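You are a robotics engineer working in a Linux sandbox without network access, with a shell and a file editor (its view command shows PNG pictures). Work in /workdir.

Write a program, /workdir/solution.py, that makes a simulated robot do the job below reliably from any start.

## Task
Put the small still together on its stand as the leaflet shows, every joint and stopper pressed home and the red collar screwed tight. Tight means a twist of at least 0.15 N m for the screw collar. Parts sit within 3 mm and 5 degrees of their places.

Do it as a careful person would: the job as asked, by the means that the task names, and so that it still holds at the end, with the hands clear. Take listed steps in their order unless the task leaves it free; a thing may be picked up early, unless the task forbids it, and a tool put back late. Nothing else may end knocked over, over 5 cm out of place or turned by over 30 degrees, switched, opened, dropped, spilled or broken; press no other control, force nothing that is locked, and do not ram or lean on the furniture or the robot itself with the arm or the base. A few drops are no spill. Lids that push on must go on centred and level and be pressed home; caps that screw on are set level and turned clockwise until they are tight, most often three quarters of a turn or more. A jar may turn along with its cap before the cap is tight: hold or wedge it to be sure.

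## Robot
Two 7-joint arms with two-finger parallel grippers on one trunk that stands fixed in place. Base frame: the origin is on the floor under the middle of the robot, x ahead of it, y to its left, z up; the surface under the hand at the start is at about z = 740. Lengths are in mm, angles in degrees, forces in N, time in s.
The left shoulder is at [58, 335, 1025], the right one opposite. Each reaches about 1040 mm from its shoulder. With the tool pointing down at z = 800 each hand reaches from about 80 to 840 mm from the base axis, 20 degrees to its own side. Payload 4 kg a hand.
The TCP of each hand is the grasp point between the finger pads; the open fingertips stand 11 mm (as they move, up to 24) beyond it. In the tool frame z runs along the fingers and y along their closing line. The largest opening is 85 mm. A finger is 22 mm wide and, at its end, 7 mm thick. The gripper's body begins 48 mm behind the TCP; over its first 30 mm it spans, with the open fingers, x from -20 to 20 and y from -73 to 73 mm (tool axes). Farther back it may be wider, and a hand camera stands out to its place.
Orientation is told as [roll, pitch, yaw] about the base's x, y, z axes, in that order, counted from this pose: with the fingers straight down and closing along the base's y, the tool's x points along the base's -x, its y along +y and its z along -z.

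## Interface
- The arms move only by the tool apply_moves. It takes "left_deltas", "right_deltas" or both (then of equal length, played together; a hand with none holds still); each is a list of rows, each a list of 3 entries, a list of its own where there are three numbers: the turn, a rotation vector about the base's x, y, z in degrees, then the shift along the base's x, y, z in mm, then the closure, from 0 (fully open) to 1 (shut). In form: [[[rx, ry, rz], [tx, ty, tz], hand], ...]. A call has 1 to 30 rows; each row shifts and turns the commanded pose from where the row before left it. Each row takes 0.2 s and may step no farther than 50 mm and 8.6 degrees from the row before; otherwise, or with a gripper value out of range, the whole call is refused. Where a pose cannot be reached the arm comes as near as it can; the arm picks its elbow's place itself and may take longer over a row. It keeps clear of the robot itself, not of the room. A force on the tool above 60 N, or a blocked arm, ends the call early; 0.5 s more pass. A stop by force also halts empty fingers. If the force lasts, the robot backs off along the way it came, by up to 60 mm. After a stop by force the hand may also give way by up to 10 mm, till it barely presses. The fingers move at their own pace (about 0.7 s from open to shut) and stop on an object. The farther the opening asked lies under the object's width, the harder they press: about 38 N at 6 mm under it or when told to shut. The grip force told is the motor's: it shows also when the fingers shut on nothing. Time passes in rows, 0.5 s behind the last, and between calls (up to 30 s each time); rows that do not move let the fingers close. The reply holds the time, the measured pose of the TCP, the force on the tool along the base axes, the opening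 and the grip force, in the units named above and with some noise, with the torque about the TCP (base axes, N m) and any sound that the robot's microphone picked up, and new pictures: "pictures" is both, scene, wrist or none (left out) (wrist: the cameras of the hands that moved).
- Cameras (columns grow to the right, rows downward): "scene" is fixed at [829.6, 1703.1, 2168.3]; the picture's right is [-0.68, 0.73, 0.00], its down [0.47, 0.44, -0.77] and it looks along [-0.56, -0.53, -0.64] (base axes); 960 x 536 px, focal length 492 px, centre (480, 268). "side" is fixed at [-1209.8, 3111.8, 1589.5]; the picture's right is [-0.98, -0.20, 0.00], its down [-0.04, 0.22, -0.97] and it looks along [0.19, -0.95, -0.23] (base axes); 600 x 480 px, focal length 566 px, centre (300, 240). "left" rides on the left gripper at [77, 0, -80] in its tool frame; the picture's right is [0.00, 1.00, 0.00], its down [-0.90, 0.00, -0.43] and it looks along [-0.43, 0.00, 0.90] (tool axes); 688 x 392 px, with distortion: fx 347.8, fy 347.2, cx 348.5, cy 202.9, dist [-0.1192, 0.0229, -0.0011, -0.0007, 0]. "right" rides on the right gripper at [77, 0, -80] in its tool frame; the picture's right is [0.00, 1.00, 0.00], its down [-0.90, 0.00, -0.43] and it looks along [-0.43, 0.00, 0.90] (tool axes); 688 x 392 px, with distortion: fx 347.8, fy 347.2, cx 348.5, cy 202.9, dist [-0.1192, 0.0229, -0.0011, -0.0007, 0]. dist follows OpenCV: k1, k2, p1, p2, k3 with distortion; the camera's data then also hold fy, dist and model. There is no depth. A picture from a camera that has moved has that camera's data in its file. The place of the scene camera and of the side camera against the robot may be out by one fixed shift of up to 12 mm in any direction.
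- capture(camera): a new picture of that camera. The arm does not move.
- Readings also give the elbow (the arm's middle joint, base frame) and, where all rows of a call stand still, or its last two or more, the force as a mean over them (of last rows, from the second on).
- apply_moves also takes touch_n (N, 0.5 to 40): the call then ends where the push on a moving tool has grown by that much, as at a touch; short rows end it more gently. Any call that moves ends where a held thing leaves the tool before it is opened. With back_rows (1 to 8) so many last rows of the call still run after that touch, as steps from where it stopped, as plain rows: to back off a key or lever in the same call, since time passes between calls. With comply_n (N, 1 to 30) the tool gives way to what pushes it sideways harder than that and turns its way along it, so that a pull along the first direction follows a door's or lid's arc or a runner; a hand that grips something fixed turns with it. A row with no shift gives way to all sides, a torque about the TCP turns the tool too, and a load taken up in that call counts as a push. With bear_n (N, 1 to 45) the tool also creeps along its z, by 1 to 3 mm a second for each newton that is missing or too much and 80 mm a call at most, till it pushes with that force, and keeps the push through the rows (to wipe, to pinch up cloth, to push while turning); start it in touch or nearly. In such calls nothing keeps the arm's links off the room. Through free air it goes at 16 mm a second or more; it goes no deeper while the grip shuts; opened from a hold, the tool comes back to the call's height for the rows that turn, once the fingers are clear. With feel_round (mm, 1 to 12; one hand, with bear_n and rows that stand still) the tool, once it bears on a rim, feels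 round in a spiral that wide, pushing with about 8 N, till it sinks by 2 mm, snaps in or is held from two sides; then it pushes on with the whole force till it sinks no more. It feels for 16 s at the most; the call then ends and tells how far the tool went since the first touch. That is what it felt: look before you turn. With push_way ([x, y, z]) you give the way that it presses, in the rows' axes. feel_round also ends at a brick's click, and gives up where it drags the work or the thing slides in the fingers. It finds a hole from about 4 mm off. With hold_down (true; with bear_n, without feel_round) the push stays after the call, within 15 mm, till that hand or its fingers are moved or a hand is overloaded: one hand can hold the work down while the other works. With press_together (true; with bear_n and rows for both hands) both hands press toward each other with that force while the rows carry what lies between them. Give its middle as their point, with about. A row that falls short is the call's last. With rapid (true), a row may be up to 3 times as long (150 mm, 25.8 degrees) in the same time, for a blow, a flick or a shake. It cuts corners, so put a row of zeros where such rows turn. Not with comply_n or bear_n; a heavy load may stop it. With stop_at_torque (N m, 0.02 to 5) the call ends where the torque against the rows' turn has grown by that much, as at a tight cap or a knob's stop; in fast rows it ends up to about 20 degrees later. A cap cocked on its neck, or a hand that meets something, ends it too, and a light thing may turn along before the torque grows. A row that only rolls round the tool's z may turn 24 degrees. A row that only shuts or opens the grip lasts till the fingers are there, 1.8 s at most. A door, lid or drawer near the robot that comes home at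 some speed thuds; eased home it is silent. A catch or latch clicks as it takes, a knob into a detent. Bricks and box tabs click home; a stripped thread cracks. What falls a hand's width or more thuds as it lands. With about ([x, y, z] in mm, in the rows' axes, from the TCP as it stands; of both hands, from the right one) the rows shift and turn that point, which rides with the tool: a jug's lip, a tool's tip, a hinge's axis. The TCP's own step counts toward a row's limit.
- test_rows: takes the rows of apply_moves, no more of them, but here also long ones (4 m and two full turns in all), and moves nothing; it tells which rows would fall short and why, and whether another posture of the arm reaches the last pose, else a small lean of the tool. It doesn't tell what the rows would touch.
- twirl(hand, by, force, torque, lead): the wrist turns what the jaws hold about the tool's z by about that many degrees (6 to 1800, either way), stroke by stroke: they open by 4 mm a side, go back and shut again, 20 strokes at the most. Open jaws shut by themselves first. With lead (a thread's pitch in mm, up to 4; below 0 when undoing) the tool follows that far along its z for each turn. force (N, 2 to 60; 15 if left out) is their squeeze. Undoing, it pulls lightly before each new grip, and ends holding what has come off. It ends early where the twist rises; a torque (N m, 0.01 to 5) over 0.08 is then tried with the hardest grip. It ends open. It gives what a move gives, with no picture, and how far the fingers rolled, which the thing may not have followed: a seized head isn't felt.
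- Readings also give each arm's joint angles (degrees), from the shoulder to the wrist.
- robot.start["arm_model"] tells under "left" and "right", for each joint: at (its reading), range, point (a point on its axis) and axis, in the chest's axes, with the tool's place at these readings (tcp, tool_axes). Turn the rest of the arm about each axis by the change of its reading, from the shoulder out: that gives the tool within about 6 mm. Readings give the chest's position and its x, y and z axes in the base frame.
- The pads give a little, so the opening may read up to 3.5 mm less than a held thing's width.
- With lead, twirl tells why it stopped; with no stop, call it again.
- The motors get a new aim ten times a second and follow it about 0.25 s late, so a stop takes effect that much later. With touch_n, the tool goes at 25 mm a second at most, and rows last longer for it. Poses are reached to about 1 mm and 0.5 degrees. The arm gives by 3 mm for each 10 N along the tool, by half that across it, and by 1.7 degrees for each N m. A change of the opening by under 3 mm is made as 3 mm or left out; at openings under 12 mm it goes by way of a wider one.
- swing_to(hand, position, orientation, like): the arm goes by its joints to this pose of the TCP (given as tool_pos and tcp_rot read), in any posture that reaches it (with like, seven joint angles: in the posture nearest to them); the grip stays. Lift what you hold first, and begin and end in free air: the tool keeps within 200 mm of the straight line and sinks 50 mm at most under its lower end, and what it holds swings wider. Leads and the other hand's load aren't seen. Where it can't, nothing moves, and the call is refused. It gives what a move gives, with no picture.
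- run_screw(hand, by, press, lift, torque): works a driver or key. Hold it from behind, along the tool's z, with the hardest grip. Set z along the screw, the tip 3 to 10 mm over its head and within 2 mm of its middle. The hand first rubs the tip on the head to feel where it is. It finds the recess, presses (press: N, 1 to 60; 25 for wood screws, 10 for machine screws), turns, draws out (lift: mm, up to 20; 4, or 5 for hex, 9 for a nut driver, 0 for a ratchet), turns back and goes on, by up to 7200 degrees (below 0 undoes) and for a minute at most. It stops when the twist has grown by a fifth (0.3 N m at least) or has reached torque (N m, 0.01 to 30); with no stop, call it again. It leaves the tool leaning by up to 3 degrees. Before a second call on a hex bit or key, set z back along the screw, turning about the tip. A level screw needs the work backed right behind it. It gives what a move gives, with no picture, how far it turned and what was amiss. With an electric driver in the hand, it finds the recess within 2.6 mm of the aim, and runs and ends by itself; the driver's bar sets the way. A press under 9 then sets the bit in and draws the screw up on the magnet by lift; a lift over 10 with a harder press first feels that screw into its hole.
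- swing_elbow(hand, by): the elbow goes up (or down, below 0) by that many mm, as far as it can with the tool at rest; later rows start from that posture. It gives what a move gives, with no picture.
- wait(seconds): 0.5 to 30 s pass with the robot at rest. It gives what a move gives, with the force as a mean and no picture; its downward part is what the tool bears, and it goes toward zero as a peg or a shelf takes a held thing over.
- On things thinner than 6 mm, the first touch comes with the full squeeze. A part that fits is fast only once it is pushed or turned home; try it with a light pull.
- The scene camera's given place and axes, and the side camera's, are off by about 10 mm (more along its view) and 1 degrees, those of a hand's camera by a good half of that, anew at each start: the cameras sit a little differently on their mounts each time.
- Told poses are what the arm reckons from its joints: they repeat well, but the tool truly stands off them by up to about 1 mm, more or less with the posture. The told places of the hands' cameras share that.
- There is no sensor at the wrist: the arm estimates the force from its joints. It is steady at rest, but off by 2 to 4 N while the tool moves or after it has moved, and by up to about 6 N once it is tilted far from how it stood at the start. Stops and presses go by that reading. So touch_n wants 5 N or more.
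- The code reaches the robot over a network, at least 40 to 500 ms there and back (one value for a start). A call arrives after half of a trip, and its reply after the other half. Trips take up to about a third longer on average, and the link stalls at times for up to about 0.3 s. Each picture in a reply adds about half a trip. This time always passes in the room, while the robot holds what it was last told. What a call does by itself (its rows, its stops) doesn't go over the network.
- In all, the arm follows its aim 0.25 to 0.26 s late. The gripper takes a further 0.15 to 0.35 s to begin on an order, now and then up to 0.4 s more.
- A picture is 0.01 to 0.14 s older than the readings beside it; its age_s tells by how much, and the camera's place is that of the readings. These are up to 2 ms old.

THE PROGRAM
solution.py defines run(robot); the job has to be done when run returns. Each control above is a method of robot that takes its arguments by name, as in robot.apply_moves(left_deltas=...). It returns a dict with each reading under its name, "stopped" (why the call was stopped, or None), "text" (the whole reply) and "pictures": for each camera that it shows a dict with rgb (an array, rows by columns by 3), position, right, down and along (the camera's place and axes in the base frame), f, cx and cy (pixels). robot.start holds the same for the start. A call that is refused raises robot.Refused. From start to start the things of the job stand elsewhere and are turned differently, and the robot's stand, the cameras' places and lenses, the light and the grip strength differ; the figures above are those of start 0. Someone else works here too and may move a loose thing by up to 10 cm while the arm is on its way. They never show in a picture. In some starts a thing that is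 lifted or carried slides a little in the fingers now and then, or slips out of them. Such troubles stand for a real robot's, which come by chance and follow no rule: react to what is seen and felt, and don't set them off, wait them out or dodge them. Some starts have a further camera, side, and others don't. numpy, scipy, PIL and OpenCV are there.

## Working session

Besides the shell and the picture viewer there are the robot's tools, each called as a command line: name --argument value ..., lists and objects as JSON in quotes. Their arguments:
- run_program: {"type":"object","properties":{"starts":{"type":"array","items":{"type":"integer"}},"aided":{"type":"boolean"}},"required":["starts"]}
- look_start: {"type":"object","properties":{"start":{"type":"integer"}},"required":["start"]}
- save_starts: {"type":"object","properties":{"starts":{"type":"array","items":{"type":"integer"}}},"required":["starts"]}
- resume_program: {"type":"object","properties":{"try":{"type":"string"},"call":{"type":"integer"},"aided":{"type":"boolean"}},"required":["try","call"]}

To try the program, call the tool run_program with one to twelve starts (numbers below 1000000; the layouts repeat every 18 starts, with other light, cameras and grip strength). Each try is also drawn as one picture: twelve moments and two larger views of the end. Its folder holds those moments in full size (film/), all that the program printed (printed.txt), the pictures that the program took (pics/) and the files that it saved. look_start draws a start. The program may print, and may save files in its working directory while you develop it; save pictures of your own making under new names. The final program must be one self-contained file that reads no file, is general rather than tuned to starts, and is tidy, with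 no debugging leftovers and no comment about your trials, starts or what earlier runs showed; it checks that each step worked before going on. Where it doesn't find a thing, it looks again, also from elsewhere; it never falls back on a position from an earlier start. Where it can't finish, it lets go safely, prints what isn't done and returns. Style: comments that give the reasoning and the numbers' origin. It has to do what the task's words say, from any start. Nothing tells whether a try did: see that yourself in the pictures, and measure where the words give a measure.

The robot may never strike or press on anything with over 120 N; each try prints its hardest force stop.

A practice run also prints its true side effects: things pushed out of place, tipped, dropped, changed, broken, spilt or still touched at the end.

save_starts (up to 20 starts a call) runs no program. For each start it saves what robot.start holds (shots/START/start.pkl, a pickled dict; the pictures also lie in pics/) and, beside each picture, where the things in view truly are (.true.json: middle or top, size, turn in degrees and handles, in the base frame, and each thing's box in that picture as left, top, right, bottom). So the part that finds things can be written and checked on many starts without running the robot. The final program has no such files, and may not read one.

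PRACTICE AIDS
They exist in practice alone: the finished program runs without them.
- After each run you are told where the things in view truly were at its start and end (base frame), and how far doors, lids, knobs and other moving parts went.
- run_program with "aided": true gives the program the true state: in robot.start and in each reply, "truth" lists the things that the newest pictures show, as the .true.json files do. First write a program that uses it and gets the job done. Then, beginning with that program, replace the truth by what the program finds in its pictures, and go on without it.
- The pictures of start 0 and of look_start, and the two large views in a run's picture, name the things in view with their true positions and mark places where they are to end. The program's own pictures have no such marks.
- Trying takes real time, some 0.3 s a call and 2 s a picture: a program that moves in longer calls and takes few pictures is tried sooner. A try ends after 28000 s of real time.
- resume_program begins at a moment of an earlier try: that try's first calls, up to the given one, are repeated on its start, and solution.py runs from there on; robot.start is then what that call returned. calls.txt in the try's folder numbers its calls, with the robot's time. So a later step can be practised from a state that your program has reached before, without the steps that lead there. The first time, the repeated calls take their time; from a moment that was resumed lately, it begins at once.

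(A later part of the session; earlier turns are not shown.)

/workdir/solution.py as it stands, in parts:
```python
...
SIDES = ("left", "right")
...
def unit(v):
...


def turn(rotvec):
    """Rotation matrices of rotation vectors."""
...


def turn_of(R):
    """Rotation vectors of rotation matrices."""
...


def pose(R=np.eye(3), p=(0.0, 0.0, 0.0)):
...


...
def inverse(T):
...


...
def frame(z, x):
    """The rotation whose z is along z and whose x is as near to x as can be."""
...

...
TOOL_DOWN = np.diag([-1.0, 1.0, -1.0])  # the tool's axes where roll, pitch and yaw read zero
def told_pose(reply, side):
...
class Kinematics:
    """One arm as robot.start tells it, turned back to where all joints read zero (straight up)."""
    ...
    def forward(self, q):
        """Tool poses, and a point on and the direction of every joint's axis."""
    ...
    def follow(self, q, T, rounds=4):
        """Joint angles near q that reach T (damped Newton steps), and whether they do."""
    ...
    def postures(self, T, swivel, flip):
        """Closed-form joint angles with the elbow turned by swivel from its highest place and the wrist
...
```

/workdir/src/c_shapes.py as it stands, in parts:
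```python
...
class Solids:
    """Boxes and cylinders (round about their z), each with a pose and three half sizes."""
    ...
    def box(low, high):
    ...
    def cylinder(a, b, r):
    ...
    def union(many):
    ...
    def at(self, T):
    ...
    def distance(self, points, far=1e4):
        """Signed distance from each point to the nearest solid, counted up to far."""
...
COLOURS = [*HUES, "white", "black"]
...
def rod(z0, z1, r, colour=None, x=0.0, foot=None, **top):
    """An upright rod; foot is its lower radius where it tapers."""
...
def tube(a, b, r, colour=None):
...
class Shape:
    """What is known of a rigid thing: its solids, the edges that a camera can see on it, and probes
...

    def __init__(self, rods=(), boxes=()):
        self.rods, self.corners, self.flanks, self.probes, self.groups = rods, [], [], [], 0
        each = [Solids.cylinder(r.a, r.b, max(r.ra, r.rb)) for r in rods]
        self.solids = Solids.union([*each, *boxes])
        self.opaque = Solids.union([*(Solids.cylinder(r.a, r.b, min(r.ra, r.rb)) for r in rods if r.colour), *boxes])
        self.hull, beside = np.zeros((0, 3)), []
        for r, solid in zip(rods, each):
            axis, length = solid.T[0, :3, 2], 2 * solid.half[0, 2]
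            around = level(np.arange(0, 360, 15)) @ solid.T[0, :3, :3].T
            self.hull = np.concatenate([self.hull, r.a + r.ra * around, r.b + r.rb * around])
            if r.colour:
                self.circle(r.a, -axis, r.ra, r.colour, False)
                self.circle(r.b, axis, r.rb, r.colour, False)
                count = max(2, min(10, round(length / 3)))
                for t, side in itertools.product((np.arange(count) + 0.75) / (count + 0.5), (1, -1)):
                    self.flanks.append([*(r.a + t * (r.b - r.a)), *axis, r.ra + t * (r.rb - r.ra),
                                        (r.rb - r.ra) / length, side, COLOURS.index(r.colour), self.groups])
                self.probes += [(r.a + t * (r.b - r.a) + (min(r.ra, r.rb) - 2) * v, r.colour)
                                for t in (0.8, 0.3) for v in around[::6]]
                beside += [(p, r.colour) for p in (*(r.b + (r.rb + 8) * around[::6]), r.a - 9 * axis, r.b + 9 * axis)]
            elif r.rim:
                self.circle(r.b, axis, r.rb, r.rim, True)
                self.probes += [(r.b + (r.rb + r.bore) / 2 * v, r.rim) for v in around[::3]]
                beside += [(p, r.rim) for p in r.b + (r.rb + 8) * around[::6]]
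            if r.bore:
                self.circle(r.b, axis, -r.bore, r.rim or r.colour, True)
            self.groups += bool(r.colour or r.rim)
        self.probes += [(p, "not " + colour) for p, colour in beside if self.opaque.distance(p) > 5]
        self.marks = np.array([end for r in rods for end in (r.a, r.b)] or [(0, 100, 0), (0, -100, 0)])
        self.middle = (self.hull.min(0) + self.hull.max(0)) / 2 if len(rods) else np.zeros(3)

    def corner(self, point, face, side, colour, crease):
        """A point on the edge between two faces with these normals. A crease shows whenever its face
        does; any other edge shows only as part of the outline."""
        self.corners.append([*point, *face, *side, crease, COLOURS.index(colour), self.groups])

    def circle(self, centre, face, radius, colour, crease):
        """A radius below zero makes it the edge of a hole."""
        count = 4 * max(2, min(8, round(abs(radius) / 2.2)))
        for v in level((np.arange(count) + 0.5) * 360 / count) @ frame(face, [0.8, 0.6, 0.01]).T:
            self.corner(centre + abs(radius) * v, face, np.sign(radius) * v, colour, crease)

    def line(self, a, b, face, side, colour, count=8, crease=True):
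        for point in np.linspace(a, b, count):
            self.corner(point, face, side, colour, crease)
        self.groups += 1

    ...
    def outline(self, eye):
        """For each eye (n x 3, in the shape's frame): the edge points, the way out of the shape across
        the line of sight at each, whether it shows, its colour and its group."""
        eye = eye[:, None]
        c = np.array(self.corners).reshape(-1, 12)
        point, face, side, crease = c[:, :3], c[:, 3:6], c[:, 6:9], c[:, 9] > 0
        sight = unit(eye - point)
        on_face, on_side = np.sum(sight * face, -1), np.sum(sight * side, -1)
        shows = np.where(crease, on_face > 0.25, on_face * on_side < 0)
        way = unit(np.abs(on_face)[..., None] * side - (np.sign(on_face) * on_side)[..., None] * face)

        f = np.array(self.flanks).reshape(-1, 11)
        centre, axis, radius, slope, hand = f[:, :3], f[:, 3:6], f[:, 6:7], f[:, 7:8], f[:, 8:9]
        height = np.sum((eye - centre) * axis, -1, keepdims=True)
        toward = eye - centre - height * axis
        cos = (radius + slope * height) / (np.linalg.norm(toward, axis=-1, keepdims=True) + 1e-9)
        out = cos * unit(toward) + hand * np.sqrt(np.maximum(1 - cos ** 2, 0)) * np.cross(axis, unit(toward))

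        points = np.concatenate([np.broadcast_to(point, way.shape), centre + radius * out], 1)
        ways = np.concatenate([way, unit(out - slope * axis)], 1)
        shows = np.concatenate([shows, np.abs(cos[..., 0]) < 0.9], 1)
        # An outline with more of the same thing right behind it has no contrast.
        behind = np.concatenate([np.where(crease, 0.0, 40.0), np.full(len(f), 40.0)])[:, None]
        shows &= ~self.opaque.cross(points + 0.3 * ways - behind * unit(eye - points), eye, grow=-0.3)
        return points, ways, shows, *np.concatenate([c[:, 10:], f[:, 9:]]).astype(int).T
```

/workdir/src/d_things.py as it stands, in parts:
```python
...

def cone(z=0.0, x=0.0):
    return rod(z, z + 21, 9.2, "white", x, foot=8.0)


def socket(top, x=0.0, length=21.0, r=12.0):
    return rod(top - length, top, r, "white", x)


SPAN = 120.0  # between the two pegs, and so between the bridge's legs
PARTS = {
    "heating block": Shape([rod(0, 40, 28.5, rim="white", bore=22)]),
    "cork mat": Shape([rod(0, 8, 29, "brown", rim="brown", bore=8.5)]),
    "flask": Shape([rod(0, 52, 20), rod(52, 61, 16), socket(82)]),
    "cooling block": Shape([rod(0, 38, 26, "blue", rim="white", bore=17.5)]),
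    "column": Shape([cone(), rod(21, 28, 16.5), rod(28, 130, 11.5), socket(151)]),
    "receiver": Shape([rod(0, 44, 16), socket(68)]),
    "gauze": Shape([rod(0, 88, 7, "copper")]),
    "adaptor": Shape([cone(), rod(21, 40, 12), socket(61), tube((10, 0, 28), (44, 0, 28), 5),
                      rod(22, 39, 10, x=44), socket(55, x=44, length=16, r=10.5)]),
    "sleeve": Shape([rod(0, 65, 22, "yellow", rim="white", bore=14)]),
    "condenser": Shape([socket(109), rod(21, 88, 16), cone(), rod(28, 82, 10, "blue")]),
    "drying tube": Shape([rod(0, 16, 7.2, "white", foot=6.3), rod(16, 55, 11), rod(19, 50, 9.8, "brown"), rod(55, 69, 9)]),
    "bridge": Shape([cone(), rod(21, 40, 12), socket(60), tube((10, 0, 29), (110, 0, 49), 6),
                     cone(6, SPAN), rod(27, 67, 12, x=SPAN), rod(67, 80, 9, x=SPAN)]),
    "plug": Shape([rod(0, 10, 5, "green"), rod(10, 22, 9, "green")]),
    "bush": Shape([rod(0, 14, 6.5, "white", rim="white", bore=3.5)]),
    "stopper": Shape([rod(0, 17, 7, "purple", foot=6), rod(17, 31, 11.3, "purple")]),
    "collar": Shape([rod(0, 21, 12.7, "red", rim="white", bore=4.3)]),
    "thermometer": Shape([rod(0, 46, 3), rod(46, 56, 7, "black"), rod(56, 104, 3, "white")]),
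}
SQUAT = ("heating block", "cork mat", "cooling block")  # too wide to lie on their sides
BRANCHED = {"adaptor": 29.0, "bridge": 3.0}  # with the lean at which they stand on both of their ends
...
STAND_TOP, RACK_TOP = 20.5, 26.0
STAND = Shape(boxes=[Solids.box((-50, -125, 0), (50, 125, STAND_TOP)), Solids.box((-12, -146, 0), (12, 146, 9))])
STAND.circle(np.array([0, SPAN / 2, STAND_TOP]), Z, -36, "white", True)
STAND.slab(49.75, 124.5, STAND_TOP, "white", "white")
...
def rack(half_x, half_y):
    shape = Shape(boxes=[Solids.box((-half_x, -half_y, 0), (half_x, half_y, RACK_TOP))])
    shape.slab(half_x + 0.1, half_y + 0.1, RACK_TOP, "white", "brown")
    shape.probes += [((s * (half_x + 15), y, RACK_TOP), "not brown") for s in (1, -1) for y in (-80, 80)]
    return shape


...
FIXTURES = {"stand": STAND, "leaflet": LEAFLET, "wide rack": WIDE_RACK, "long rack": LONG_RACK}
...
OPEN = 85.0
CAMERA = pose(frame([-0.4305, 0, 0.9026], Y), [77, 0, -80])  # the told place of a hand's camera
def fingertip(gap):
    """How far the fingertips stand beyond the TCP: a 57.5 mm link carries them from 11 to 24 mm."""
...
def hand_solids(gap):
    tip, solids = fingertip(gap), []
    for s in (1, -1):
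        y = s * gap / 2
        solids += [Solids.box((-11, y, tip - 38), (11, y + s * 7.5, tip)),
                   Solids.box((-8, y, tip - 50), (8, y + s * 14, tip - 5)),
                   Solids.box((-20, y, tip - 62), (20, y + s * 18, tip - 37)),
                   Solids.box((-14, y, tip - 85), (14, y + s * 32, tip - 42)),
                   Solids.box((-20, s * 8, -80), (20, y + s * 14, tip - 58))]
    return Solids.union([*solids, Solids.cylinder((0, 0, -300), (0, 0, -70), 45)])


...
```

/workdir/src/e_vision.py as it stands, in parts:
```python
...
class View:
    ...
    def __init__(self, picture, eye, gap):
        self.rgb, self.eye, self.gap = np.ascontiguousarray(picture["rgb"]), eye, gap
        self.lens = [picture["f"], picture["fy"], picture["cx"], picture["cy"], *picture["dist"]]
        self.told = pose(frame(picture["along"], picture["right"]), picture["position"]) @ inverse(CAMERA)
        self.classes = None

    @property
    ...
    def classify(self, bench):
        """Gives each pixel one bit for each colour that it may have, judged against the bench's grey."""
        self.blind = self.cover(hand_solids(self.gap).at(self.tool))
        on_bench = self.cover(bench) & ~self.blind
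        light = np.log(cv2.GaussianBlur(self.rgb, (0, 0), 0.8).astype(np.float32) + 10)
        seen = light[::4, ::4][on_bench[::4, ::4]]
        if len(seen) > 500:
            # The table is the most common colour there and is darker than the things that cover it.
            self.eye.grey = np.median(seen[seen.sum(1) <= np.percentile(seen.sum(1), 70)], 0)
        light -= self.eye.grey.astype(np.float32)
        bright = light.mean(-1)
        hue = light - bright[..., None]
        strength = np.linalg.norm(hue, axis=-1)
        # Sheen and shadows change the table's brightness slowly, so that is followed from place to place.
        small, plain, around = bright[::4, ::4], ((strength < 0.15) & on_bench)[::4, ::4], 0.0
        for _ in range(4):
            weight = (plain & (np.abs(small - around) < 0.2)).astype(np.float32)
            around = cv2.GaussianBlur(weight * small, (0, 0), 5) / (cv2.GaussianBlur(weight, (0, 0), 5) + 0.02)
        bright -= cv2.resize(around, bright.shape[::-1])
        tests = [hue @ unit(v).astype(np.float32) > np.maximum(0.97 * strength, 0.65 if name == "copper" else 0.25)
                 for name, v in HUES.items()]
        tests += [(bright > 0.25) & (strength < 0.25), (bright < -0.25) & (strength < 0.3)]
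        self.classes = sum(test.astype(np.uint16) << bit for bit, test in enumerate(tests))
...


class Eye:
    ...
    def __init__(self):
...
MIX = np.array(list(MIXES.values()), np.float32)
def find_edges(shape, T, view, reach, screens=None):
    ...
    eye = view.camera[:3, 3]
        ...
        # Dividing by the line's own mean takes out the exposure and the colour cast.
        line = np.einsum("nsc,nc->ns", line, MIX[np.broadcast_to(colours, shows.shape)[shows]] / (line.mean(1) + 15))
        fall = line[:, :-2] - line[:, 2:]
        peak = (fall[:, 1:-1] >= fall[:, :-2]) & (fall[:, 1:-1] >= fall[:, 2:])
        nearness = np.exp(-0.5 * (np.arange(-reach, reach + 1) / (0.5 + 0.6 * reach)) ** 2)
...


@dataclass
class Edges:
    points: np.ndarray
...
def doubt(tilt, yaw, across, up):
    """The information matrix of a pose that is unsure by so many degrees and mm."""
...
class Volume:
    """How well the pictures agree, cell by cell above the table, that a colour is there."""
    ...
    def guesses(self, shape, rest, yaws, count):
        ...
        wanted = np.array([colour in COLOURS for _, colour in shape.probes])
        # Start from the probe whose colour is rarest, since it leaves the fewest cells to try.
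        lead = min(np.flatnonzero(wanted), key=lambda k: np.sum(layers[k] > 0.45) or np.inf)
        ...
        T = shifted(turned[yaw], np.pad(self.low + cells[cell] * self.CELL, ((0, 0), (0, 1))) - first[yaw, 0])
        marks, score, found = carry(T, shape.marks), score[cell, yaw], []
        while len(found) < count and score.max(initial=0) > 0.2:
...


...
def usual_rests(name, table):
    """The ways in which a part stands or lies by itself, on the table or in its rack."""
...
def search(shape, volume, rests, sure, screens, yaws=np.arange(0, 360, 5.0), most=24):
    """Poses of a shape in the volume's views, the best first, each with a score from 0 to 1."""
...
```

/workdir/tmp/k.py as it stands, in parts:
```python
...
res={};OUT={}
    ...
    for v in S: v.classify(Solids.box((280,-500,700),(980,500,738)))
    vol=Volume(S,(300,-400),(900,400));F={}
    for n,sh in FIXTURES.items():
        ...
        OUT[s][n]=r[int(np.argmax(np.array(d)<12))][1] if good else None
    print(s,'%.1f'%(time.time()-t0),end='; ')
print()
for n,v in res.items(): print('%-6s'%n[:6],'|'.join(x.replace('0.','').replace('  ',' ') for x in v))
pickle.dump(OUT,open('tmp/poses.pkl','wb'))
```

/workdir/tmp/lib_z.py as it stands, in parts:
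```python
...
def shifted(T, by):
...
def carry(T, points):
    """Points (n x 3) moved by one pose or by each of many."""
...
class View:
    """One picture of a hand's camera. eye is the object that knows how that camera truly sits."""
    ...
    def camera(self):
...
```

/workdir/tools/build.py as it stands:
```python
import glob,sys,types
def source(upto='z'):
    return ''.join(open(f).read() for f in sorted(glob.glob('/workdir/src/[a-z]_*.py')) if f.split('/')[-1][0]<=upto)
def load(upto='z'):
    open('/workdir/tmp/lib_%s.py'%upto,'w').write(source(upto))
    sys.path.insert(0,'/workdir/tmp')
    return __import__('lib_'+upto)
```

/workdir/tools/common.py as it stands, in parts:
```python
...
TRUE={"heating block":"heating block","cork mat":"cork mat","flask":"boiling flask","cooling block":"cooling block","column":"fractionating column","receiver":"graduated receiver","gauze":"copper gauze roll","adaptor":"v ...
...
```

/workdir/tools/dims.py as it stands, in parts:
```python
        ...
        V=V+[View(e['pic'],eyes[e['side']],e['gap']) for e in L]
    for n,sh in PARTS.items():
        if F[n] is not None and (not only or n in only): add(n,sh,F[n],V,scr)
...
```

View /workdir/tmp/m1.png

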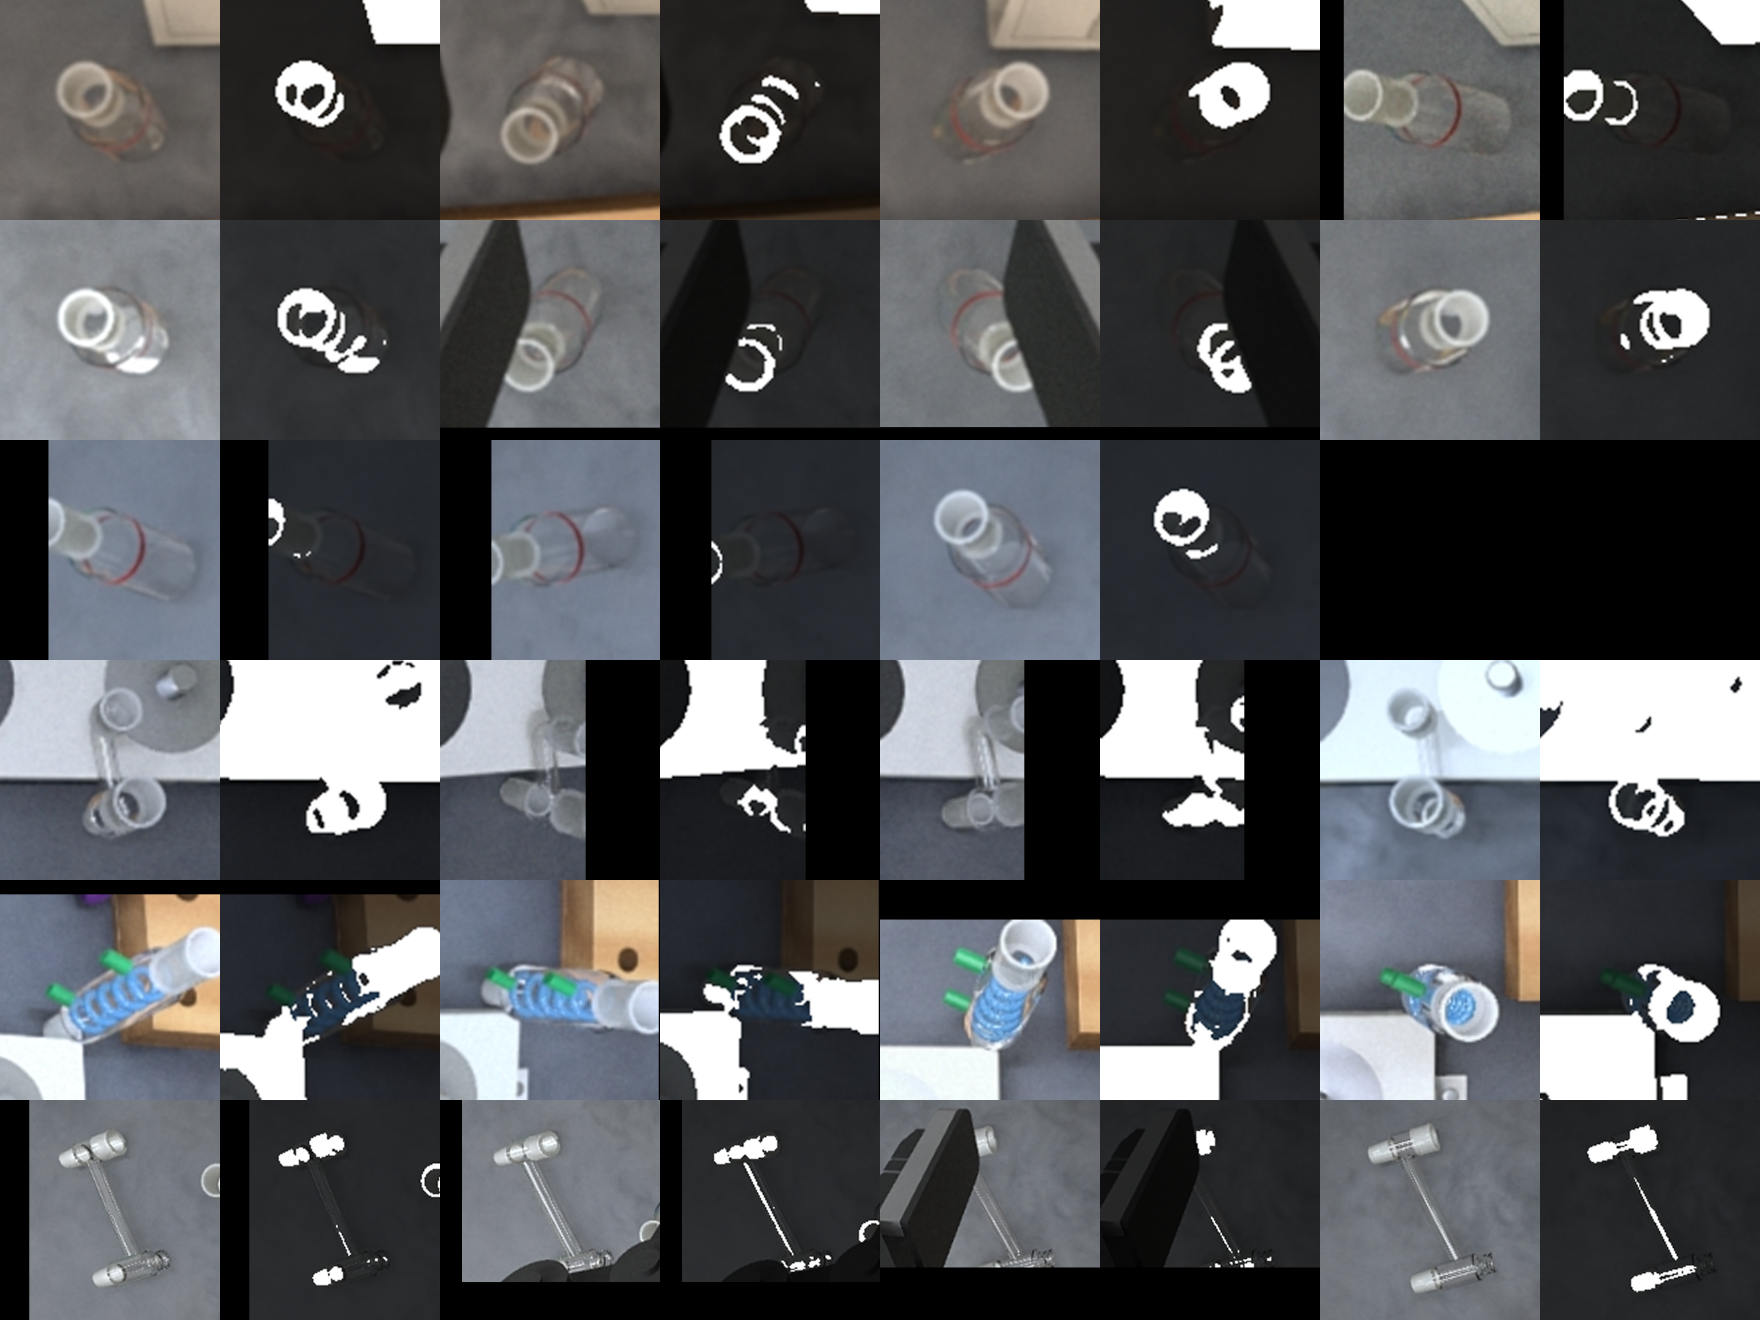

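```bash
cd /workdir && python - <<'E'
s=open('src/c_shapes.py').read()
s=s.replace('''                self.circle(r.b, axis, r.rb, r.colour, False)
''','''                self.circle(r.b, axis, r.rb, r.colour, r.colour == "white" and r.bore > 0)
''')
s=s.replace('''                self.probes += [(r.a + t * (r.b - r.a) + (min(r.ra, r.rb) - 2) * v, r.colour)
                                for t in (0.8, 0.3) for v in around[::6]]
''','''                self.probes += [(r.a + t * (r.b - r.a) + (min(r.ra, r.rb) - 2) * v, r.colour)
                                for t in (0.96 if r.bore else 0.8, 0.3) for v in around[::6]]
''')
s=s.replace('''    def __init__(self, rods=(), boxes=()):
        self.rods, self.corners, self.flanks, self.probes, self.groups = rods, [], [], [], 0''','''    def __init__(self, rods=(), boxes=(), probes=()):
        self.rods, self.corners, self.flanks, self.probes, self.groups = rods, [], [], list(probes), 0''')
s=s.replace("shows = np.where(crease, on_face > 0.25, on_face * on_side < 0)","shows = crease & (on_face > 0.25) | ~hollow & (on_face * on_side < 0)")
s=s.replace("point, face, side, crease = c[:, :3], c[:, 3:6], c[:, 6:9], c[:, 9] > 0","point, face, side, crease, hollow = c[:, :3], c[:, 3:6], c[:, 6:9], c[:, 9] > 0, c[:, 9] > 1")
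s=s.replace('''    def corner(self, point, face, side, colour, crease):
        """A point on the edge between two faces with these normals. A crease shows whenever its face
        does; any other edge shows only as part of the outline."""
        self.corners.append([*point, *face, *side, crease,''','''    def corner(self, point, face, side, colour, kind):
        """A point on the edge between two faces with these normals."""
        self.corners.append([*point, *face, *side, kind,''')
s=s.replace("def circle(self, centre, face, radius, colour, crease)","def circle(self, centre, face, radius, colour, kind)").replace("np.sign(radius) * v, colour, crease)","np.sign(radius) * v, colour, kind)")
s=s.replace("count=8, crease=True):","count):").replace("self.corner(point, face, side, colour, crease)","self.corner(point, face, side, colour, FACE)")
s=s.replace("self.circle(r.a, -axis, r.ra, r.colour, False)","self.circle(r.a, -axis, r.ra, r.colour, OUTLINE)").replace('r.colour == "white" and r.bore > 0)','BOTH if r.colour == "white" and r.bore else OUTLINE)')
s=s.replace("r.rb, r.rim, True)","r.rb, r.rim, FACE)").replace("r.rim or r.colour, True)","r.rim or r.colour, FACE)")
s=s.replace("point, face, side, crease, hollow = c[:, :3], c[:, 3:6], c[:, 6:9], c[:, 9] > 0, c[:, 9] > 1","point, face, side, kind = c[:, :3], c[:, 3:6], c[:, 6:9], c[:, 9]")
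s=s.replace("shows = crease & (on_face > 0.25) | ~hollow & (on_face * on_side < 0)","shows = (kind != OUTLINE) & (on_face > 0.35) | (kind != FACE) & (on_face * on_side < 0)")
s=s.replace("np.where(crease, 0.0, 40.0)","np.where(kind == OUTLINE, 40.0, 0.0)")
s=s.replace('''@dataclass
class Rod:''','''# An edge shows where it is part of the outline, or wherever its face is seen, or in both cases.
OUTLINE, FACE, BOTH = range(3)


@dataclass
class Rod:''')
open('src/c_shapes.py','w').write(s)

s=open('src/d_things.py').read()
a=s.index("def cone(");b=s.index("SQUAT =")
s=s[:a]+'''def cone(z=0.0, x=0.0):
    return rod(z, z + 21, 9.3, "white", x, foot=8.0)


def socket(top, x=0.0, length=22.0, r=12.3):
    return rod(top - length, top, r, "white", x, bore=r - 2.4)


SPAN = 120.0  # between the two pegs, and so between the bridge's legs
PARTS = {
    "heating block": Shape([rod(0, 40, 28.3, rim="white", bore=22)]),
    "cork mat": Shape([rod(0, 8, 28.8, "brown", bore=8.5)]),
    "flask": Shape([rod(0, 52, 20), rod(52, 61, 16), socket(82)]),
    "cooling block": Shape([rod(0, 38, 25.8, "blue", rim="white", bore=17.5)]),
    "column": Shape([cone(), rod(21, 28, 16.5), rod(28, 130, 11.5), socket(151)]),
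    "receiver": Shape([rod(0, 44, 16), socket(68)]),
    "gauze": Shape([rod(0, 88, 6.8, "copper")]),
    "adaptor": Shape([cone(), rod(21, 40, 12), socket(61), tube((10, 0, 28), (44, 0, 28), 5),
                      rod(22, 39, 10, x=45), socket(56, x=45, length=17, r=10.2)]),
    "sleeve": Shape([rod(0, 65, 21.9, "yellow", rim="white", bore=14.7)]),
    "condenser": Shape([cone(), rod(21, 88, 16), socket(109)], probes=[((0, 0, z), "blue") for z in range(35, 80, 6)]),
    "drying tube": Shape([rod(0, 16, 7.2, "white", foot=6.3), rod(16, 55, 11), rod(20, 50, 9.2, "brown"), rod(55, 69, 9)]),
    "bridge": Shape([cone(), rod(21, 40, 12), socket(60, length=20), tube((10, 0, 29), (110, 0, 49), 6),
                     cone(6, SPAN), rod(27, 67, 12, x=SPAN), rod(67, 80, 9, x=SPAN)]),
    "plug": Shape([rod(0.5, 10, 4.8, "green"), rod(10, 21.8, 8.8, "green")]),
    "bush": Shape([rod(0, 14, 6.3, "white", bore=3.3)]),
    "stopper": Shape([rod(0, 17, 6.9, "purple", foot=5.9), rod(17, 30.8, 11.5, "purple")]),
    "collar": Shape([rod(0, 21, 13, "red", rim="white", bore=4.2)]),
    "thermometer": Shape([rod(0, 46, 3), rod(46, 56, 7, "black"), rod(56, 103, 2.7, "white")]),
}
'''+s[b:]
s=s.replace('Z, -36, "white", True)','Z, -36, "white", FACE)')
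s=s.replace("Solids.box((-12, -146, 0), (12, 146, 9))])","Solids.box((-12, -146, 0), (12, 146, 9)),\n                     *(Solids.cylinder((0, y, 0), (0, y, 37), 8) for y in (SPAN / 2, -SPAN / 2))])")
s=s.replace('''    shape.probes += [((s * (half_x + 15)''','''    shape.probes += [((0, s * (half_y + 15), RACK_TOP), "not brown") for s in (1, -1)]
    shape.probes += [((s * (half_x + 15)''')
open('src/d_things.py','w').write(s)

s=open('src/e_vision.py').read()
s=s.replace("(np.abs(small - around) < 0.2)","(np.abs(small - around) < 0.15)").replace("for _ in range(4):\n            weight","for _ in range(6):\n            weight").replace("(bright > 0.25) & (strength < 0.25)","(bright > 0.17) & (strength < 0.25)")
s=s.replace('''            self.eye.grey = np.median(seen[seen.sum(1) <= np.percentile(seen.sum(1), 70)], 0)
        light -= self.eye.grey.astype(np.float32)''','''            self.eye.grey = np.median(seen[seen.sum(1) <= np.percentile(seen.sum(1), 70)], 0)
        self.grey = self.eye.grey
        light -= self.grey.astype(np.float32)''').replace("        self.classes = None\n","        self.grey = eye.grey\n")
s=s.replace('''        line = np.einsum("nsc,nc->ns", line, MIX[np.broadcast_to(colours, shows.shape)[shows]] / (line.mean(1) + 15))
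        fall = line[:, :-2] - line[:, 2:]
''','''        colours = np.broadcast_to(colours, shows.shape)[shows]
        glare = np.log(line[:, -2:].mean(1) + 10).mean(1) > view.grey.mean() + 0.5
        line = np.einsum("nsc,nc->ns", line, MIX[colours] / (line.mean(1) + 15))
        fall = line[:, :-2] - line[:, 2:]
        # Before the white stand or leaflet, frosted glass may as well be the darker side of its edge.
        either = glare & (colours == COLOURS.index("white")) & bool(shape.rods)
        fall[either] = np.abs(fall[either])
''')
a=s.index("        # Start from the probe whose");b=s.index("        marks, score, found")
s=s[:a]+'''        scores, poses = [], []
        # Three probes take turns to lead, since the place of one may be hidden.
        for lead in np.flatnonzero(wanted)[np.linspace(0, wanted.sum() - 8, 3).astype(int)]:
            cells, first = np.argwhere(layers[lead] > 0.45), carry(turned, local[[lead]]) * (1, 1, 0)
            met = np.zeros((2, len(cells), len(yaws)), np.float32)
            for k, offset in enumerate(np.round((carry(turned, local) - first)[..., :2] / self.CELL).swapaxes(0, 1)):
                i, j = np.moveaxis(np.clip(cells[:, None] + offset.astype(int), 0, np.array(layers[k].shape) - 1), -1, 0)
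                met[int(wanted[k])] += layers[k][i, j] / np.sum(wanted == wanted[k])
            cell, yaw = np.unravel_index(np.argsort(-met[0] * met[1], axis=None)[:1500], met[0].shape)
            scores.append(met.prod(0)[cell, yaw])
            poses.append(shifted(turned[yaw], np.pad(self.low + cells[cell] * self.CELL, ((0, 0), (0, 1))) - first[yaw, 0]))
        T = np.concatenate(poses)
'''+s[b:]
s=s.replace("marks, score, found = carry(T, shape.marks), score[cell, yaw], []","marks, score, found = carry(T, shape.marks), np.concatenate(scores), []")
s=s.replace("for lead in np.flatnonzero(wanted)[np.linspace(0, wanted.sum() - 8, 3).astype(int)]:","for lead in np.flatnonzero(wanted)[np.unique(np.linspace(0, wanted.sum() - 8, 3).astype(int) // 4 * 4)]:")
s+='''

def core(name, T):
    """Points along the middle lines of a part's pieces."""
    return carry(T, [r.a + t * (r.b - r.a) for r in PARTS[name].rods for t in (0.2, 0.5, 0.8)])


def share_out(candidates, taken):
    """Picks for each part its best pose that doesn't run through what is taken. The frosted joints of
    all glass parts look alike, so parts that explain more of them come first."""
    chosen = {}
    for score, name, T in sorted(candidates, key=lambda c: -c[0] * (1 + 0.3 * PARTS[c[1]].groups)):
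        if name not in chosen and taken.distance(core(name, T)).min() > -2:
            chosen[name] = score, T
            taken = Solids.union([taken, PARTS[name].solids.at(T)])
    return chosen
'''
open('src/e_vision.py','w').write(s)
s=open('tmp/k.py').read()
a=s.index("    for n,sh in PARTS.items():");b=s.index("    print(s,'%.1f'")
s=s[:a]+'''    cand=[(sc,n,T) for n,sh in PARTS.items() for sc,T in search(sh,vol,usual_rests(n,740),doubt(3,10,10,1.5),scr)]
    hole=Solids.union([FIXTURES[n].solids.at(F[n]) for n in ('stand','leaflet')])
    ch=share_out(cand,hole)
    for n,sh in PARTS.items():
        t=TR.get(TRUE[n]);sc,T=ch.get(n,(0,np.eye(4)));d=np.linalg.norm(carry(T,[sh.middle])[0]-t['centre']) if t else 0
        res.setdefault(n,[]).append('%.2f%s%2.0f'%(sc,' ' if d<12 else '!',min(d,99)));OUT[s][n]=T if d<12 else None
'''+s[b:]
s=s.replace("vol=Volume(S,(300,-400),(900,400))","vol=Volume(S,(300,-400),(760,400))").replace("x.replace('0.','').replace('  ',' ')","x.replace('0.','')")
open('tmp/k.py','w').write(s)
E
timeout 400 python tmp/k.py && timeout 150 python tools/dims.py flask column receiver adaptor condenser bridge bush
```

```text
0 10.6; 1 9.8; 2 9.9; 3 10.4; 4 10.4; 5 10.4; 6 10.5; 7 10.6; 8 9.9; 9 10.5; 10 10.9; 11 10.4; 12 9.7; 13 10.9; 
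stand  83|84|80|82|86|83|85|78|83|77|79|81|81|71
leafle 72|74|76|71|70|71|78|72|78|73|75|68|69|73
wide r 84|84|87|85|84|88|88|86|81|87|86|86|87|78
long r 86|79|84|84|84|80|81|82|86|82|13|78|80|66
heatin 86  0|79  4|84  1|67  1|84  0|50!79|84  1|79  2|81  1|83  1|76  1|80  1|80  1|71  2
cork m 76  2|64  2|70  1|72  1|82  1|71  1|74  1|71  1|72  1|74  0|79  1|71  1|56  1|73  3
flask  71  0|69  2|73  1|66  0|34  4|65  1|78  1|56  2|78  1|74  1|69  0|70  1|71  1|66  2
coolin 79  1|81  2|76  1|80  1|87  0|82  1|80  2|80  2|80  1|81  1|79  1|84  1|81  1|79  4
column 77  0|69  3|76  1|77  1|75  1|70  1|77  1|74  1|73  2|72  0|74  1|70  1|70  1|74  2
receiv 77  1|70  1|75  1|70  2|76  1|73  2|71  0|70  2|73  1|78  1|70  1|73  2|74  1|69  2
gauze  66  3|66  4|68  1|77  4|55  3|57  3|61  2|63  1|54  4|61  1|58  3|57  4|59  4|67  2
adapto 41!18|74  4|72  2|77  3|71  2|77  2|68  2|75  3|80  3|67  1|63  2|71  2|78  2|75  1
sleeve 90  1|90  2|86  2|84  2|89  2|85  1|90  2|88  1|90  1|91  2|80  1|89  1|88  1|86  2
conden 65  7|76  8|71  7|69  9|46  7|67  9|73  7|76  6|47  6|66  8|77  8|71  6|71  8|32  7
drying 70  1|77  2|76  1|73  1|78  1|81  2|80  1|79  2|78  2|73  1|78  1|77  1|79  1|79  3
bridge 73  1|53  3|74  1|77  1|76  1|53  1|73  2|74  2|67  2|71  1|76  0|62  1|61  1|62  1
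plug   73  1|27  5|65  2|79  1|74  1|79  2|64  2|72  1|43  2|76  1|81  1|73  1|81  1|73  2
bush   64  2|62  2|70  1|75  1|75  1|66  1|70  2|64  1|58  2|72  1|77  0|73  1|76  1|66  3
stoppe 73  0|74  2|58  1|63  1|77  0|71  1|75  2|59  2|69  1|75  1|74  1|68  1|74  1|66  3
collar 79  2|82  1|81  2|87  1|86  1|81  1|84  1|78  2|81  2|79  2|80  1|83  1|81  1|84  3
thermo 72  1|65  3|70  2|62  3|66  2|61  1|64  2|62  3|71  2|68  1|70  2|73  2|69  2|68  3
flask: 0a +0.0±0.2(93%) 0b +0.4±0.2(98%) 0bore -0.3±0.3(92%) 0hi +0.0±0.4(90%) 0lo -0.2±0.3(91%) 
column: 0a -0.3±0.3(98%) 0b -0.1±0.8(87%) 0hi +0.0±0.4(95%) 0lo +0.1±0.2(98%) 1a -0.0±0.3(95%) 1b -0.1±0.3(93%) 1bore -0.7±0.6(77%) 1hi -0.0±0.3(98%) 1lo -0.1±0.3(99%) 
receiver: 0a +0.0±0.3(98%) 0b +0.5±0.3(98%) 0bore -0.3±0.4(82%) 0hi +0.2±0.4(97%) 0lo -0.0±0.4(99%) 
condenser: 0a -0.1±0.3(97%) 0b -0.2±0.4(68%) 0hi +0.3±0.2(96%) 0lo +0.2±0.2(99%) 1a -0.1±0.3(93%) 1b +0.2±0.3(96%) 1bore -0.5±0.4(85%) 1hi -0.0±0.3(97%) 1lo -0.2±0.3(95%) 
bridge: 0a -0.3±0.3(99%) 0b -0.4±0.5(95%) 0hi -0.2±0.3(99%) 0lo -0.1±0.2(100%) 1a -0.9±0.8(84%) 1b -0.4±0.5(91%) 1bore +0.9±0.8(81%) 1hi -0.2±0.2(97%) 1lo -0.2±0.3(93%) 2a -0.3±0.3(93%) 2b -0.2±0.4(95%) 2hi +0.1±0.2(98%) 2lo +0.1±0.2(98%) 
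bush: 0a -2.1±0.7(23%) 0b +0.1±0.3(94%) 0bore +0.2±0.3(99%) 0hi -0.3±0.3(94%) 0lo -0.9±0.7(76%) 
adaptor: 0a +0.1±0.3(100%) 0b -0.6±0.6(96%) 0hi +0.2±0.4(100%) 0lo +0.2±0.5(100%) 1a +0.1±0.4(98%) 1b -0.1±0.5(95%) 1bore -0.7±0.7(65%) 1hi +0.0±0.3(99%) 1lo -0.1±0.2(99%) 2a -0.1±0.3(99%) 2b +0.6±0.3(96%) 2bore -0.6±0.8(68%) 2hi -0.1±0.3(99%) 2lo -0.2±0.2(100%) 
```

```bash
cd /workdir && cat > src/f_motion.py <<'E'


# ---------------------------------------------------------------- moving

class Trouble(Exception):
    """A step didn't work out; the text says how."""


def hand_balls(gap):
    """The hand as balls (x, y, z, radius) in the tool frame; the fingertips' corners are sharp."""
    tip, balls = fingertip(gap), []
    for s in (1, -1):
        y = gap / 2
        balls += [(x, s * (y + 3.75), tip - z, 3.75) for x in (-7.3, 0, 7.3) for z in (3.75, 11, 18, 26, 34)]
        balls += [(x, s * (y + out), tip - 0.7, 0.7) for x in (-10, 10) for out in (0.7, 6.5)]
        balls += [(x, s * (y + 9.5), tip - z, 4.5) for x in (-4, 4) for z in (10, 18, 26, 34)]
        balls += [(x, s * (y + out), tip - z, 9) for x in (-11, 0, 11) for out, z in ((9.2, 46), (23, 52))]
        balls += [(x, s * (y + 20 + (85 - gap) * k), tip - z, 12) for x in (-8, 8) for k, z in ((0.1, 68), (0.2, 88))]
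    balls += [(x, y, -76, 11) for x in (-9, 9) for y in (-18, 0, 18)]
    balls += [(0, 0, -z, r) for z, r in ((112, 42), (140, 46), (175, 48), (215, 48), (260, 48))]
    balls += [(x, y, -z, 22) for x, z in ((80, 95), (55, 120)) for y in (-48, -24, 0, 24, 48)]
    return np.array(balls)


def part_balls(name):
    """A part as a row of balls along each of its pieces."""
    return np.array([(*p, max(r.ra, r.rb)) for r in PARTS[name].rods
                     for p in np.linspace(r.a, r.b, 2 + int(np.linalg.norm(r.b - r.a) / 15))])


def room_for(balls, T, solids, far=40.0):
    """The least distance to the solids of the balls, carried by each of the poses."""
    T, best = np.asarray(T), []
    for some in np.array_split(T.reshape(-1, 4, 4), 1 + T.size * len(balls) // 1_000_000):
        best.append((solids.distance(carry(some, balls[:, :3]), far + 50) - balls[:, 3]).min(-1))
    return np.minimum(np.concatenate(best), far).reshape(T.shape[:-2])


def between(T0, T1, share):
    """Poses at these shares of the straight way from T0 to T1."""
    share = np.asarray(share, float)[..., None]
    return pose(turn(share * turn_of(T1[:3, :3] @ T0[:3, :3].T)) @ T0[:3, :3], T0[:3, 3] + share * (T1[:3, 3] - T0[:3, 3]))


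class Arm:
    """One arm with its hand and camera. All poses here are true ones: told poses plus the eye's shift."""
    SWIVELS = np.array([0, 20, -20, 45, -45, 70, -70.0])

    def __init__(self, robot, side):
        self.robot, self.side, self.sign = robot, side, 1 if side == "left" else -1
        self.kin, self.eye = Kinematics(robot.start, side), Eye()
        self.closure, self.holds, self.grip, self.lag = 0.0, None, None, np.zeros(3)
        self.note(robot.start)

    def note(self, reply):
        self.reply, self.told = reply, told_pose(reply, self.side)
        self.q = np.array(reply[self.side + "_joint angles"], float)
        self.gap, self.force = reply[self.side + "_finger_gap"], np.array(reply[self.side + "_wrist_force"])
        return reply

    @property
    def T(self):
        return shifted(self.told, self.eye.shift + self.lag)

    def view(self):
        view = View(self.robot.capture(camera=self.side)["pictures"][self.side], self.eye, self.gap)
        # The told places of tool and camera differ by one shift, which is averaged here.
        self.lag += 0.3 * (view.told[:3, 3] - self.told[:3, 3] - self.lag)
        return view

    def rows(self, rows, **options):
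        rows = [[[float(v) for v in rotation], [float(v) for v in shift], float(self.closure)] for rotation, shift in rows]
        try:
            return self.note(self.robot.apply_moves(**{self.side + "_deltas": rows}, **options))
        except self.robot.Refused as refusal:
            raise Trouble(f"a move was refused: {refusal}") from None

    def move(self, T, step=20.0, **options):
        """Goes straight to T in rows of at most that many mm."""
        rotation, shift = turn_of(T[:3, :3] @ self.T[:3, :3].T), T[:3, 3] - self.T[:3, 3]
        count = int(min(30, max(1, np.ceil(np.linalg.norm(shift) / step), np.ceil(np.linalg.norm(rotation) / 6))))
        return self.rows([(rotation / count, shift / count)] * count, **options)

    def set_gap(self, gap):
        self.closure = float(np.clip(1 - gap / OPEN, 0, 1))
        return self.rows([((0, 0, 0), (0, 0, 0))])

    def swing(self, q, T=None):
        """Goes by the joints to q, in pieces short enough for swing_to to keep to that line."""
        q0, count = self.q, int(np.ceil(np.abs(q - self.q).max() / 60 + 1e-6))
        for i in range(1, count + 1):
            like = q0 + (q - q0) * i / count
            goal = shifted(T, -self.eye.shift - self.lag) if T is not None and i == count else self.kin.forward(like)[0]
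            angles = Rotation.from_matrix(goal[:3, :3] @ TOOL_DOWN).as_euler("xyz", degrees=True)
            try:
                self.note(self.robot.swing_to(hand=self.side, position=goal[:3, 3].tolist(), orientation=angles.tolist(),
                                              like=like.tolist()))
            except self.robot.Refused as refusal:
                raise Trouble(f"a swing was refused: {refusal}") from None
            if self.reply["stopped"]:
                raise Trouble(f"the {self.side} arm was stopped: {self.reply['stopped']}")

    def solids(self):
        joints = self.kin.forward(self.q)[1][[1, 3, 5]]
        links = [Solids.cylinder(a - 50 * unit(b - a), b + 50 * unit(b - a), 55) for a, b in zip(joints, joints[1:])]
        held = [PARTS[self.holds].solids.at(self.T @ self.grip)] if self.holds else []
        return Solids.union([*links, hand_solids(self.gap).at(self.T), *held])

    def balls(self):
        """The hand and what it holds."""
        if not self.holds:
            return hand_balls(self.gap)
        held = part_balls(self.holds)
        return np.concatenate([hand_balls(self.gap), np.c_[carry(self.grip, held[:, :3]), held[:, 3]]])

    def link_room(self, q, solids):
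        """The least distance of upper arm and forearm to the solids, and of the hand to the arm's own foot."""
        T, points, _ = self.kin.forward(q)
        share = np.linspace(0.25, 1, 4)[:, None]
        links = np.concatenate([points[..., [i], :] + share * (points[..., [i + 2], :] - points[..., [i], :]) for i in (1, 3)], -2)
        foot = Solids.cylinder(self.kin.shoulder - 300 * Z, self.kin.shoulder + 80 * Z, 70)
        own = foot.distance(carry(T, [(0, 0, z) for z in (0, -100, -200, -300)])).min(-1) - 60
        return np.minimum(solids.distance(links, 160).min(-1) - 55, own)

    def reach(self, ways, solids):
        """For each way (n x k poses, gone through by straight moves) the best posture at its first pose,
        and that posture's cost, which is infinite where there is none."""
        swivel, flip = (a.ravel() for a in np.meshgrid(self.SWIVELS, (1, -1)))
        q, ok = self.kin.postures(ways[:, :1], swivel, flip)
        way, kind = np.nonzero(ok)
        cost, now = np.abs(swivel[kind]) / 30, q[way, kind]
        first = now = self.kin.follow(now, ways[way, 0])[0] if len(way) else now
        for k in range(ways.shape[1] if len(way) else 0):
            now, fine = self.kin.follow(now, ways[way, k])
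            slack, room = self.kin.slack(now), self.link_room(now, solids)
            # Near a joint's end the arm would swing its elbow out by itself; a straight wrist spins.
            hard = np.maximum(0, 30 - slack) / 6 + np.maximum(0, 70 - room) / 20 + np.maximum(0, 25 - np.abs(now[:, 5])) / 5
            cost = cost + np.where(fine & (slack > 9) & (room > 30), hard / ways.shape[1], np.inf)
        costs = np.full(ok.shape, np.inf)
        costs[way, kind], q[way, kind] = cost + np.abs(first - self.q).sum(-1) / 400, first
        best = np.argmin(costs, 1)
        return q[np.arange(len(q)), best], costs.min(1)

    def path(self, goal, solids):
        """Postures that lead to the goal by straight lines in the joints, clear of the solids."""
        balls = self.balls()

        def room(q):
            return np.minimum(room_for(balls, self.kin.forward(q)[0], solids), self.link_room(q, solids) - 10)
        ends = np.array([self.q, goal])
        spare = np.minimum(room(ends) - 2, 25)

        def free(a, b):
            q = np.linspace(a, b, 2 + int(np.abs(b - a).max() / 1.5))
            # 25 mm are kept, but less near an end that has less itself.
            need = np.minimum(25, (spare + 0.8 * np.abs(q[:, None] - ends).max(-1)).min(-1))
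            return np.all(room(q[::6]) >= need[::6]) and np.all(room(q) >= need)
        if free(*ends):
            return [goal]
        # A tree grows from either end, mostly toward postures with the hand raised, till the two meet.
        random, trees = np.random.default_rng(0), [[(q, None)] for q in ends]
        for attempt in range(400):
            tree, other = trees[attempt % 2], trees[1 - attempt % 2]
            aim = ends[0] + random.uniform(-0.1, 1.1) * (ends[1] - ends[0]) + random.normal(0, 8 + attempt / 8, 7)
            aim = np.clip(aim - [0, random.uniform(0, 25), 0, 0, 0, 0, 0], self.kin.low + 10, self.kin.high - 10)
            near = min(tree, key=lambda node: np.linalg.norm(node[0] - aim))
            aim = near[0] + (aim - near[0]) * min(1, random.uniform(15, 70) / np.abs(aim - near[0]).max())
            if self.kin.slack(aim) > 5 and free(near[0], aim):
                tree.append((aim, near))
                meet = min(other, key=lambda node: np.linalg.norm(node[0] - aim))
                if free(aim, meet[0]):
                    break
        else:
            raise Trouble(f"no free way for the {self.side} arm")

        def trail(node):
            return [node[0], *trail(node[1])] if node else []
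        steps = trail(tree[-1])[::-1] + trail(meet)
        steps, short = steps if tree is trees[0] else steps[::-1], []
        while len(steps) > 1:
            steps = steps[next(i for i in range(len(steps) - 1, 0, -1) if i == 1 or free(steps[0], steps[i])):]
            short.append(steps[0])
        return short

    def travel(self, q, T, solids):
        *on_the_way, _ = self.path(q, solids)
        for step in on_the_way:
            self.swing(step)
        self.swing(q, T)
E
python - <<'E'
s=open('/workdir/src/d_things.py').read()
s=s.replace("Solids.cylinder((0, 0, -300), (0, 0, -70), 45)])","Solids.cylinder((0, 0, -330), (0, 0, -70), 46)])")
open('/workdir/src/d_things.py','w').write(s)
E
cat > tmp/exp1.py <<'E'

import pickle
def run(robot):
    A={s:Arm(robot,s) for s in SIDES};L,R=A['left'],A['right']
    world=Solids.union([Solids.box((200,-700,600),(1100,700,860)),Solids.box((-300,-900,0),(1200,-590,2000)),Solids.box((740,-300,700),(1100,300,1010))])
    def go(a,T):
        o=Solids.union([world,(L if a is R else R).solids()]);q,c=a.reach(T[None,None],o)
        if not np.isfinite(c[0]): print('no',a.side,T[:3,3]);return False
        a.travel(q[0],T,o);return True
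    log=[]
    for v in range(3): L.view();R.view()
    go(R,pose(frame([0,1,-0.0],[0,0,1]),[450,-260,1050])@inverse(CAMERA)@pose(p=(0,0,0)))
    for yaw,gap in ((0,85),(90,85),(90,20),(180,20),(-90,40)):
        if go(L,pose(turn([0,0,yaw])@TOOL_DOWN,[450,60,960])):
            L.set_gap(gap);v=R.view();log.append((v,L.T,L.gap,L.q));print(yaw,L.reply['text'][-600:] if yaw==0 else L.gap)
    pickle.dump([(v.rgb,v.lens,v.told,T,g,q) for v,T,g,q in log],open('log.pkl','wb'))
    # commanded vs measured
    L.set_gap(0)
    world=Solids.box((-300,-900,0),(1200,-590,2000))
    T=pose(turn([0,0,180])@TOOL_DOWN,[330,300,800]);go(L,T)
    def show(t,r): print(t,L.T[:3,3].round(2),L.force,r['stopped'],r['clock'])
    r=L.move(shifted(T,-45*Z),step=2,touch_n=8);show('touch',r);print(r['text'])
    r=L.rows([((0,0,0),(0,0,0))]*3);show('still',r)
    for i in range(3): r=L.rows([((0,0,0),(0,0,-2))]+[((0,0,0),(0,0,0))]*2);show('down2',r)
    r=L.rows([((0,0,0),(0,0,0))]*3);show('still',r)
    r=L.rows([((0,0,0),(0,0,5))]+[((0,0,0),(0,0,0))]*2);show('up5',r)
    r=L.rows([((0,0,0),(0,0,0))]*10,bear_n=20);show('bear',r);print(r['text'])
    r=L.rows([((0,0,0),(0,0,0))]*3);show('still',r)
    r=L.rows([((0,0,0),(0,0,20))]+[((0,0,0),(0,0,0))]*2);show('up20',r)
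E
cat > tools/mk.py <<'E'
import sys;sys.path.insert(0,'/workdir/tools')
import build
src=build.source(sys.argv[1] if len(sys.argv)>1 else 'z')+''.join(open(f).read() for f in sys.argv[2:])
compile(src,'solution.py','exec');open('/workdir/solution.py','w').write(src)
E
python tools/mk.py f tmp/exp1.py
```

```text
(no output)
```

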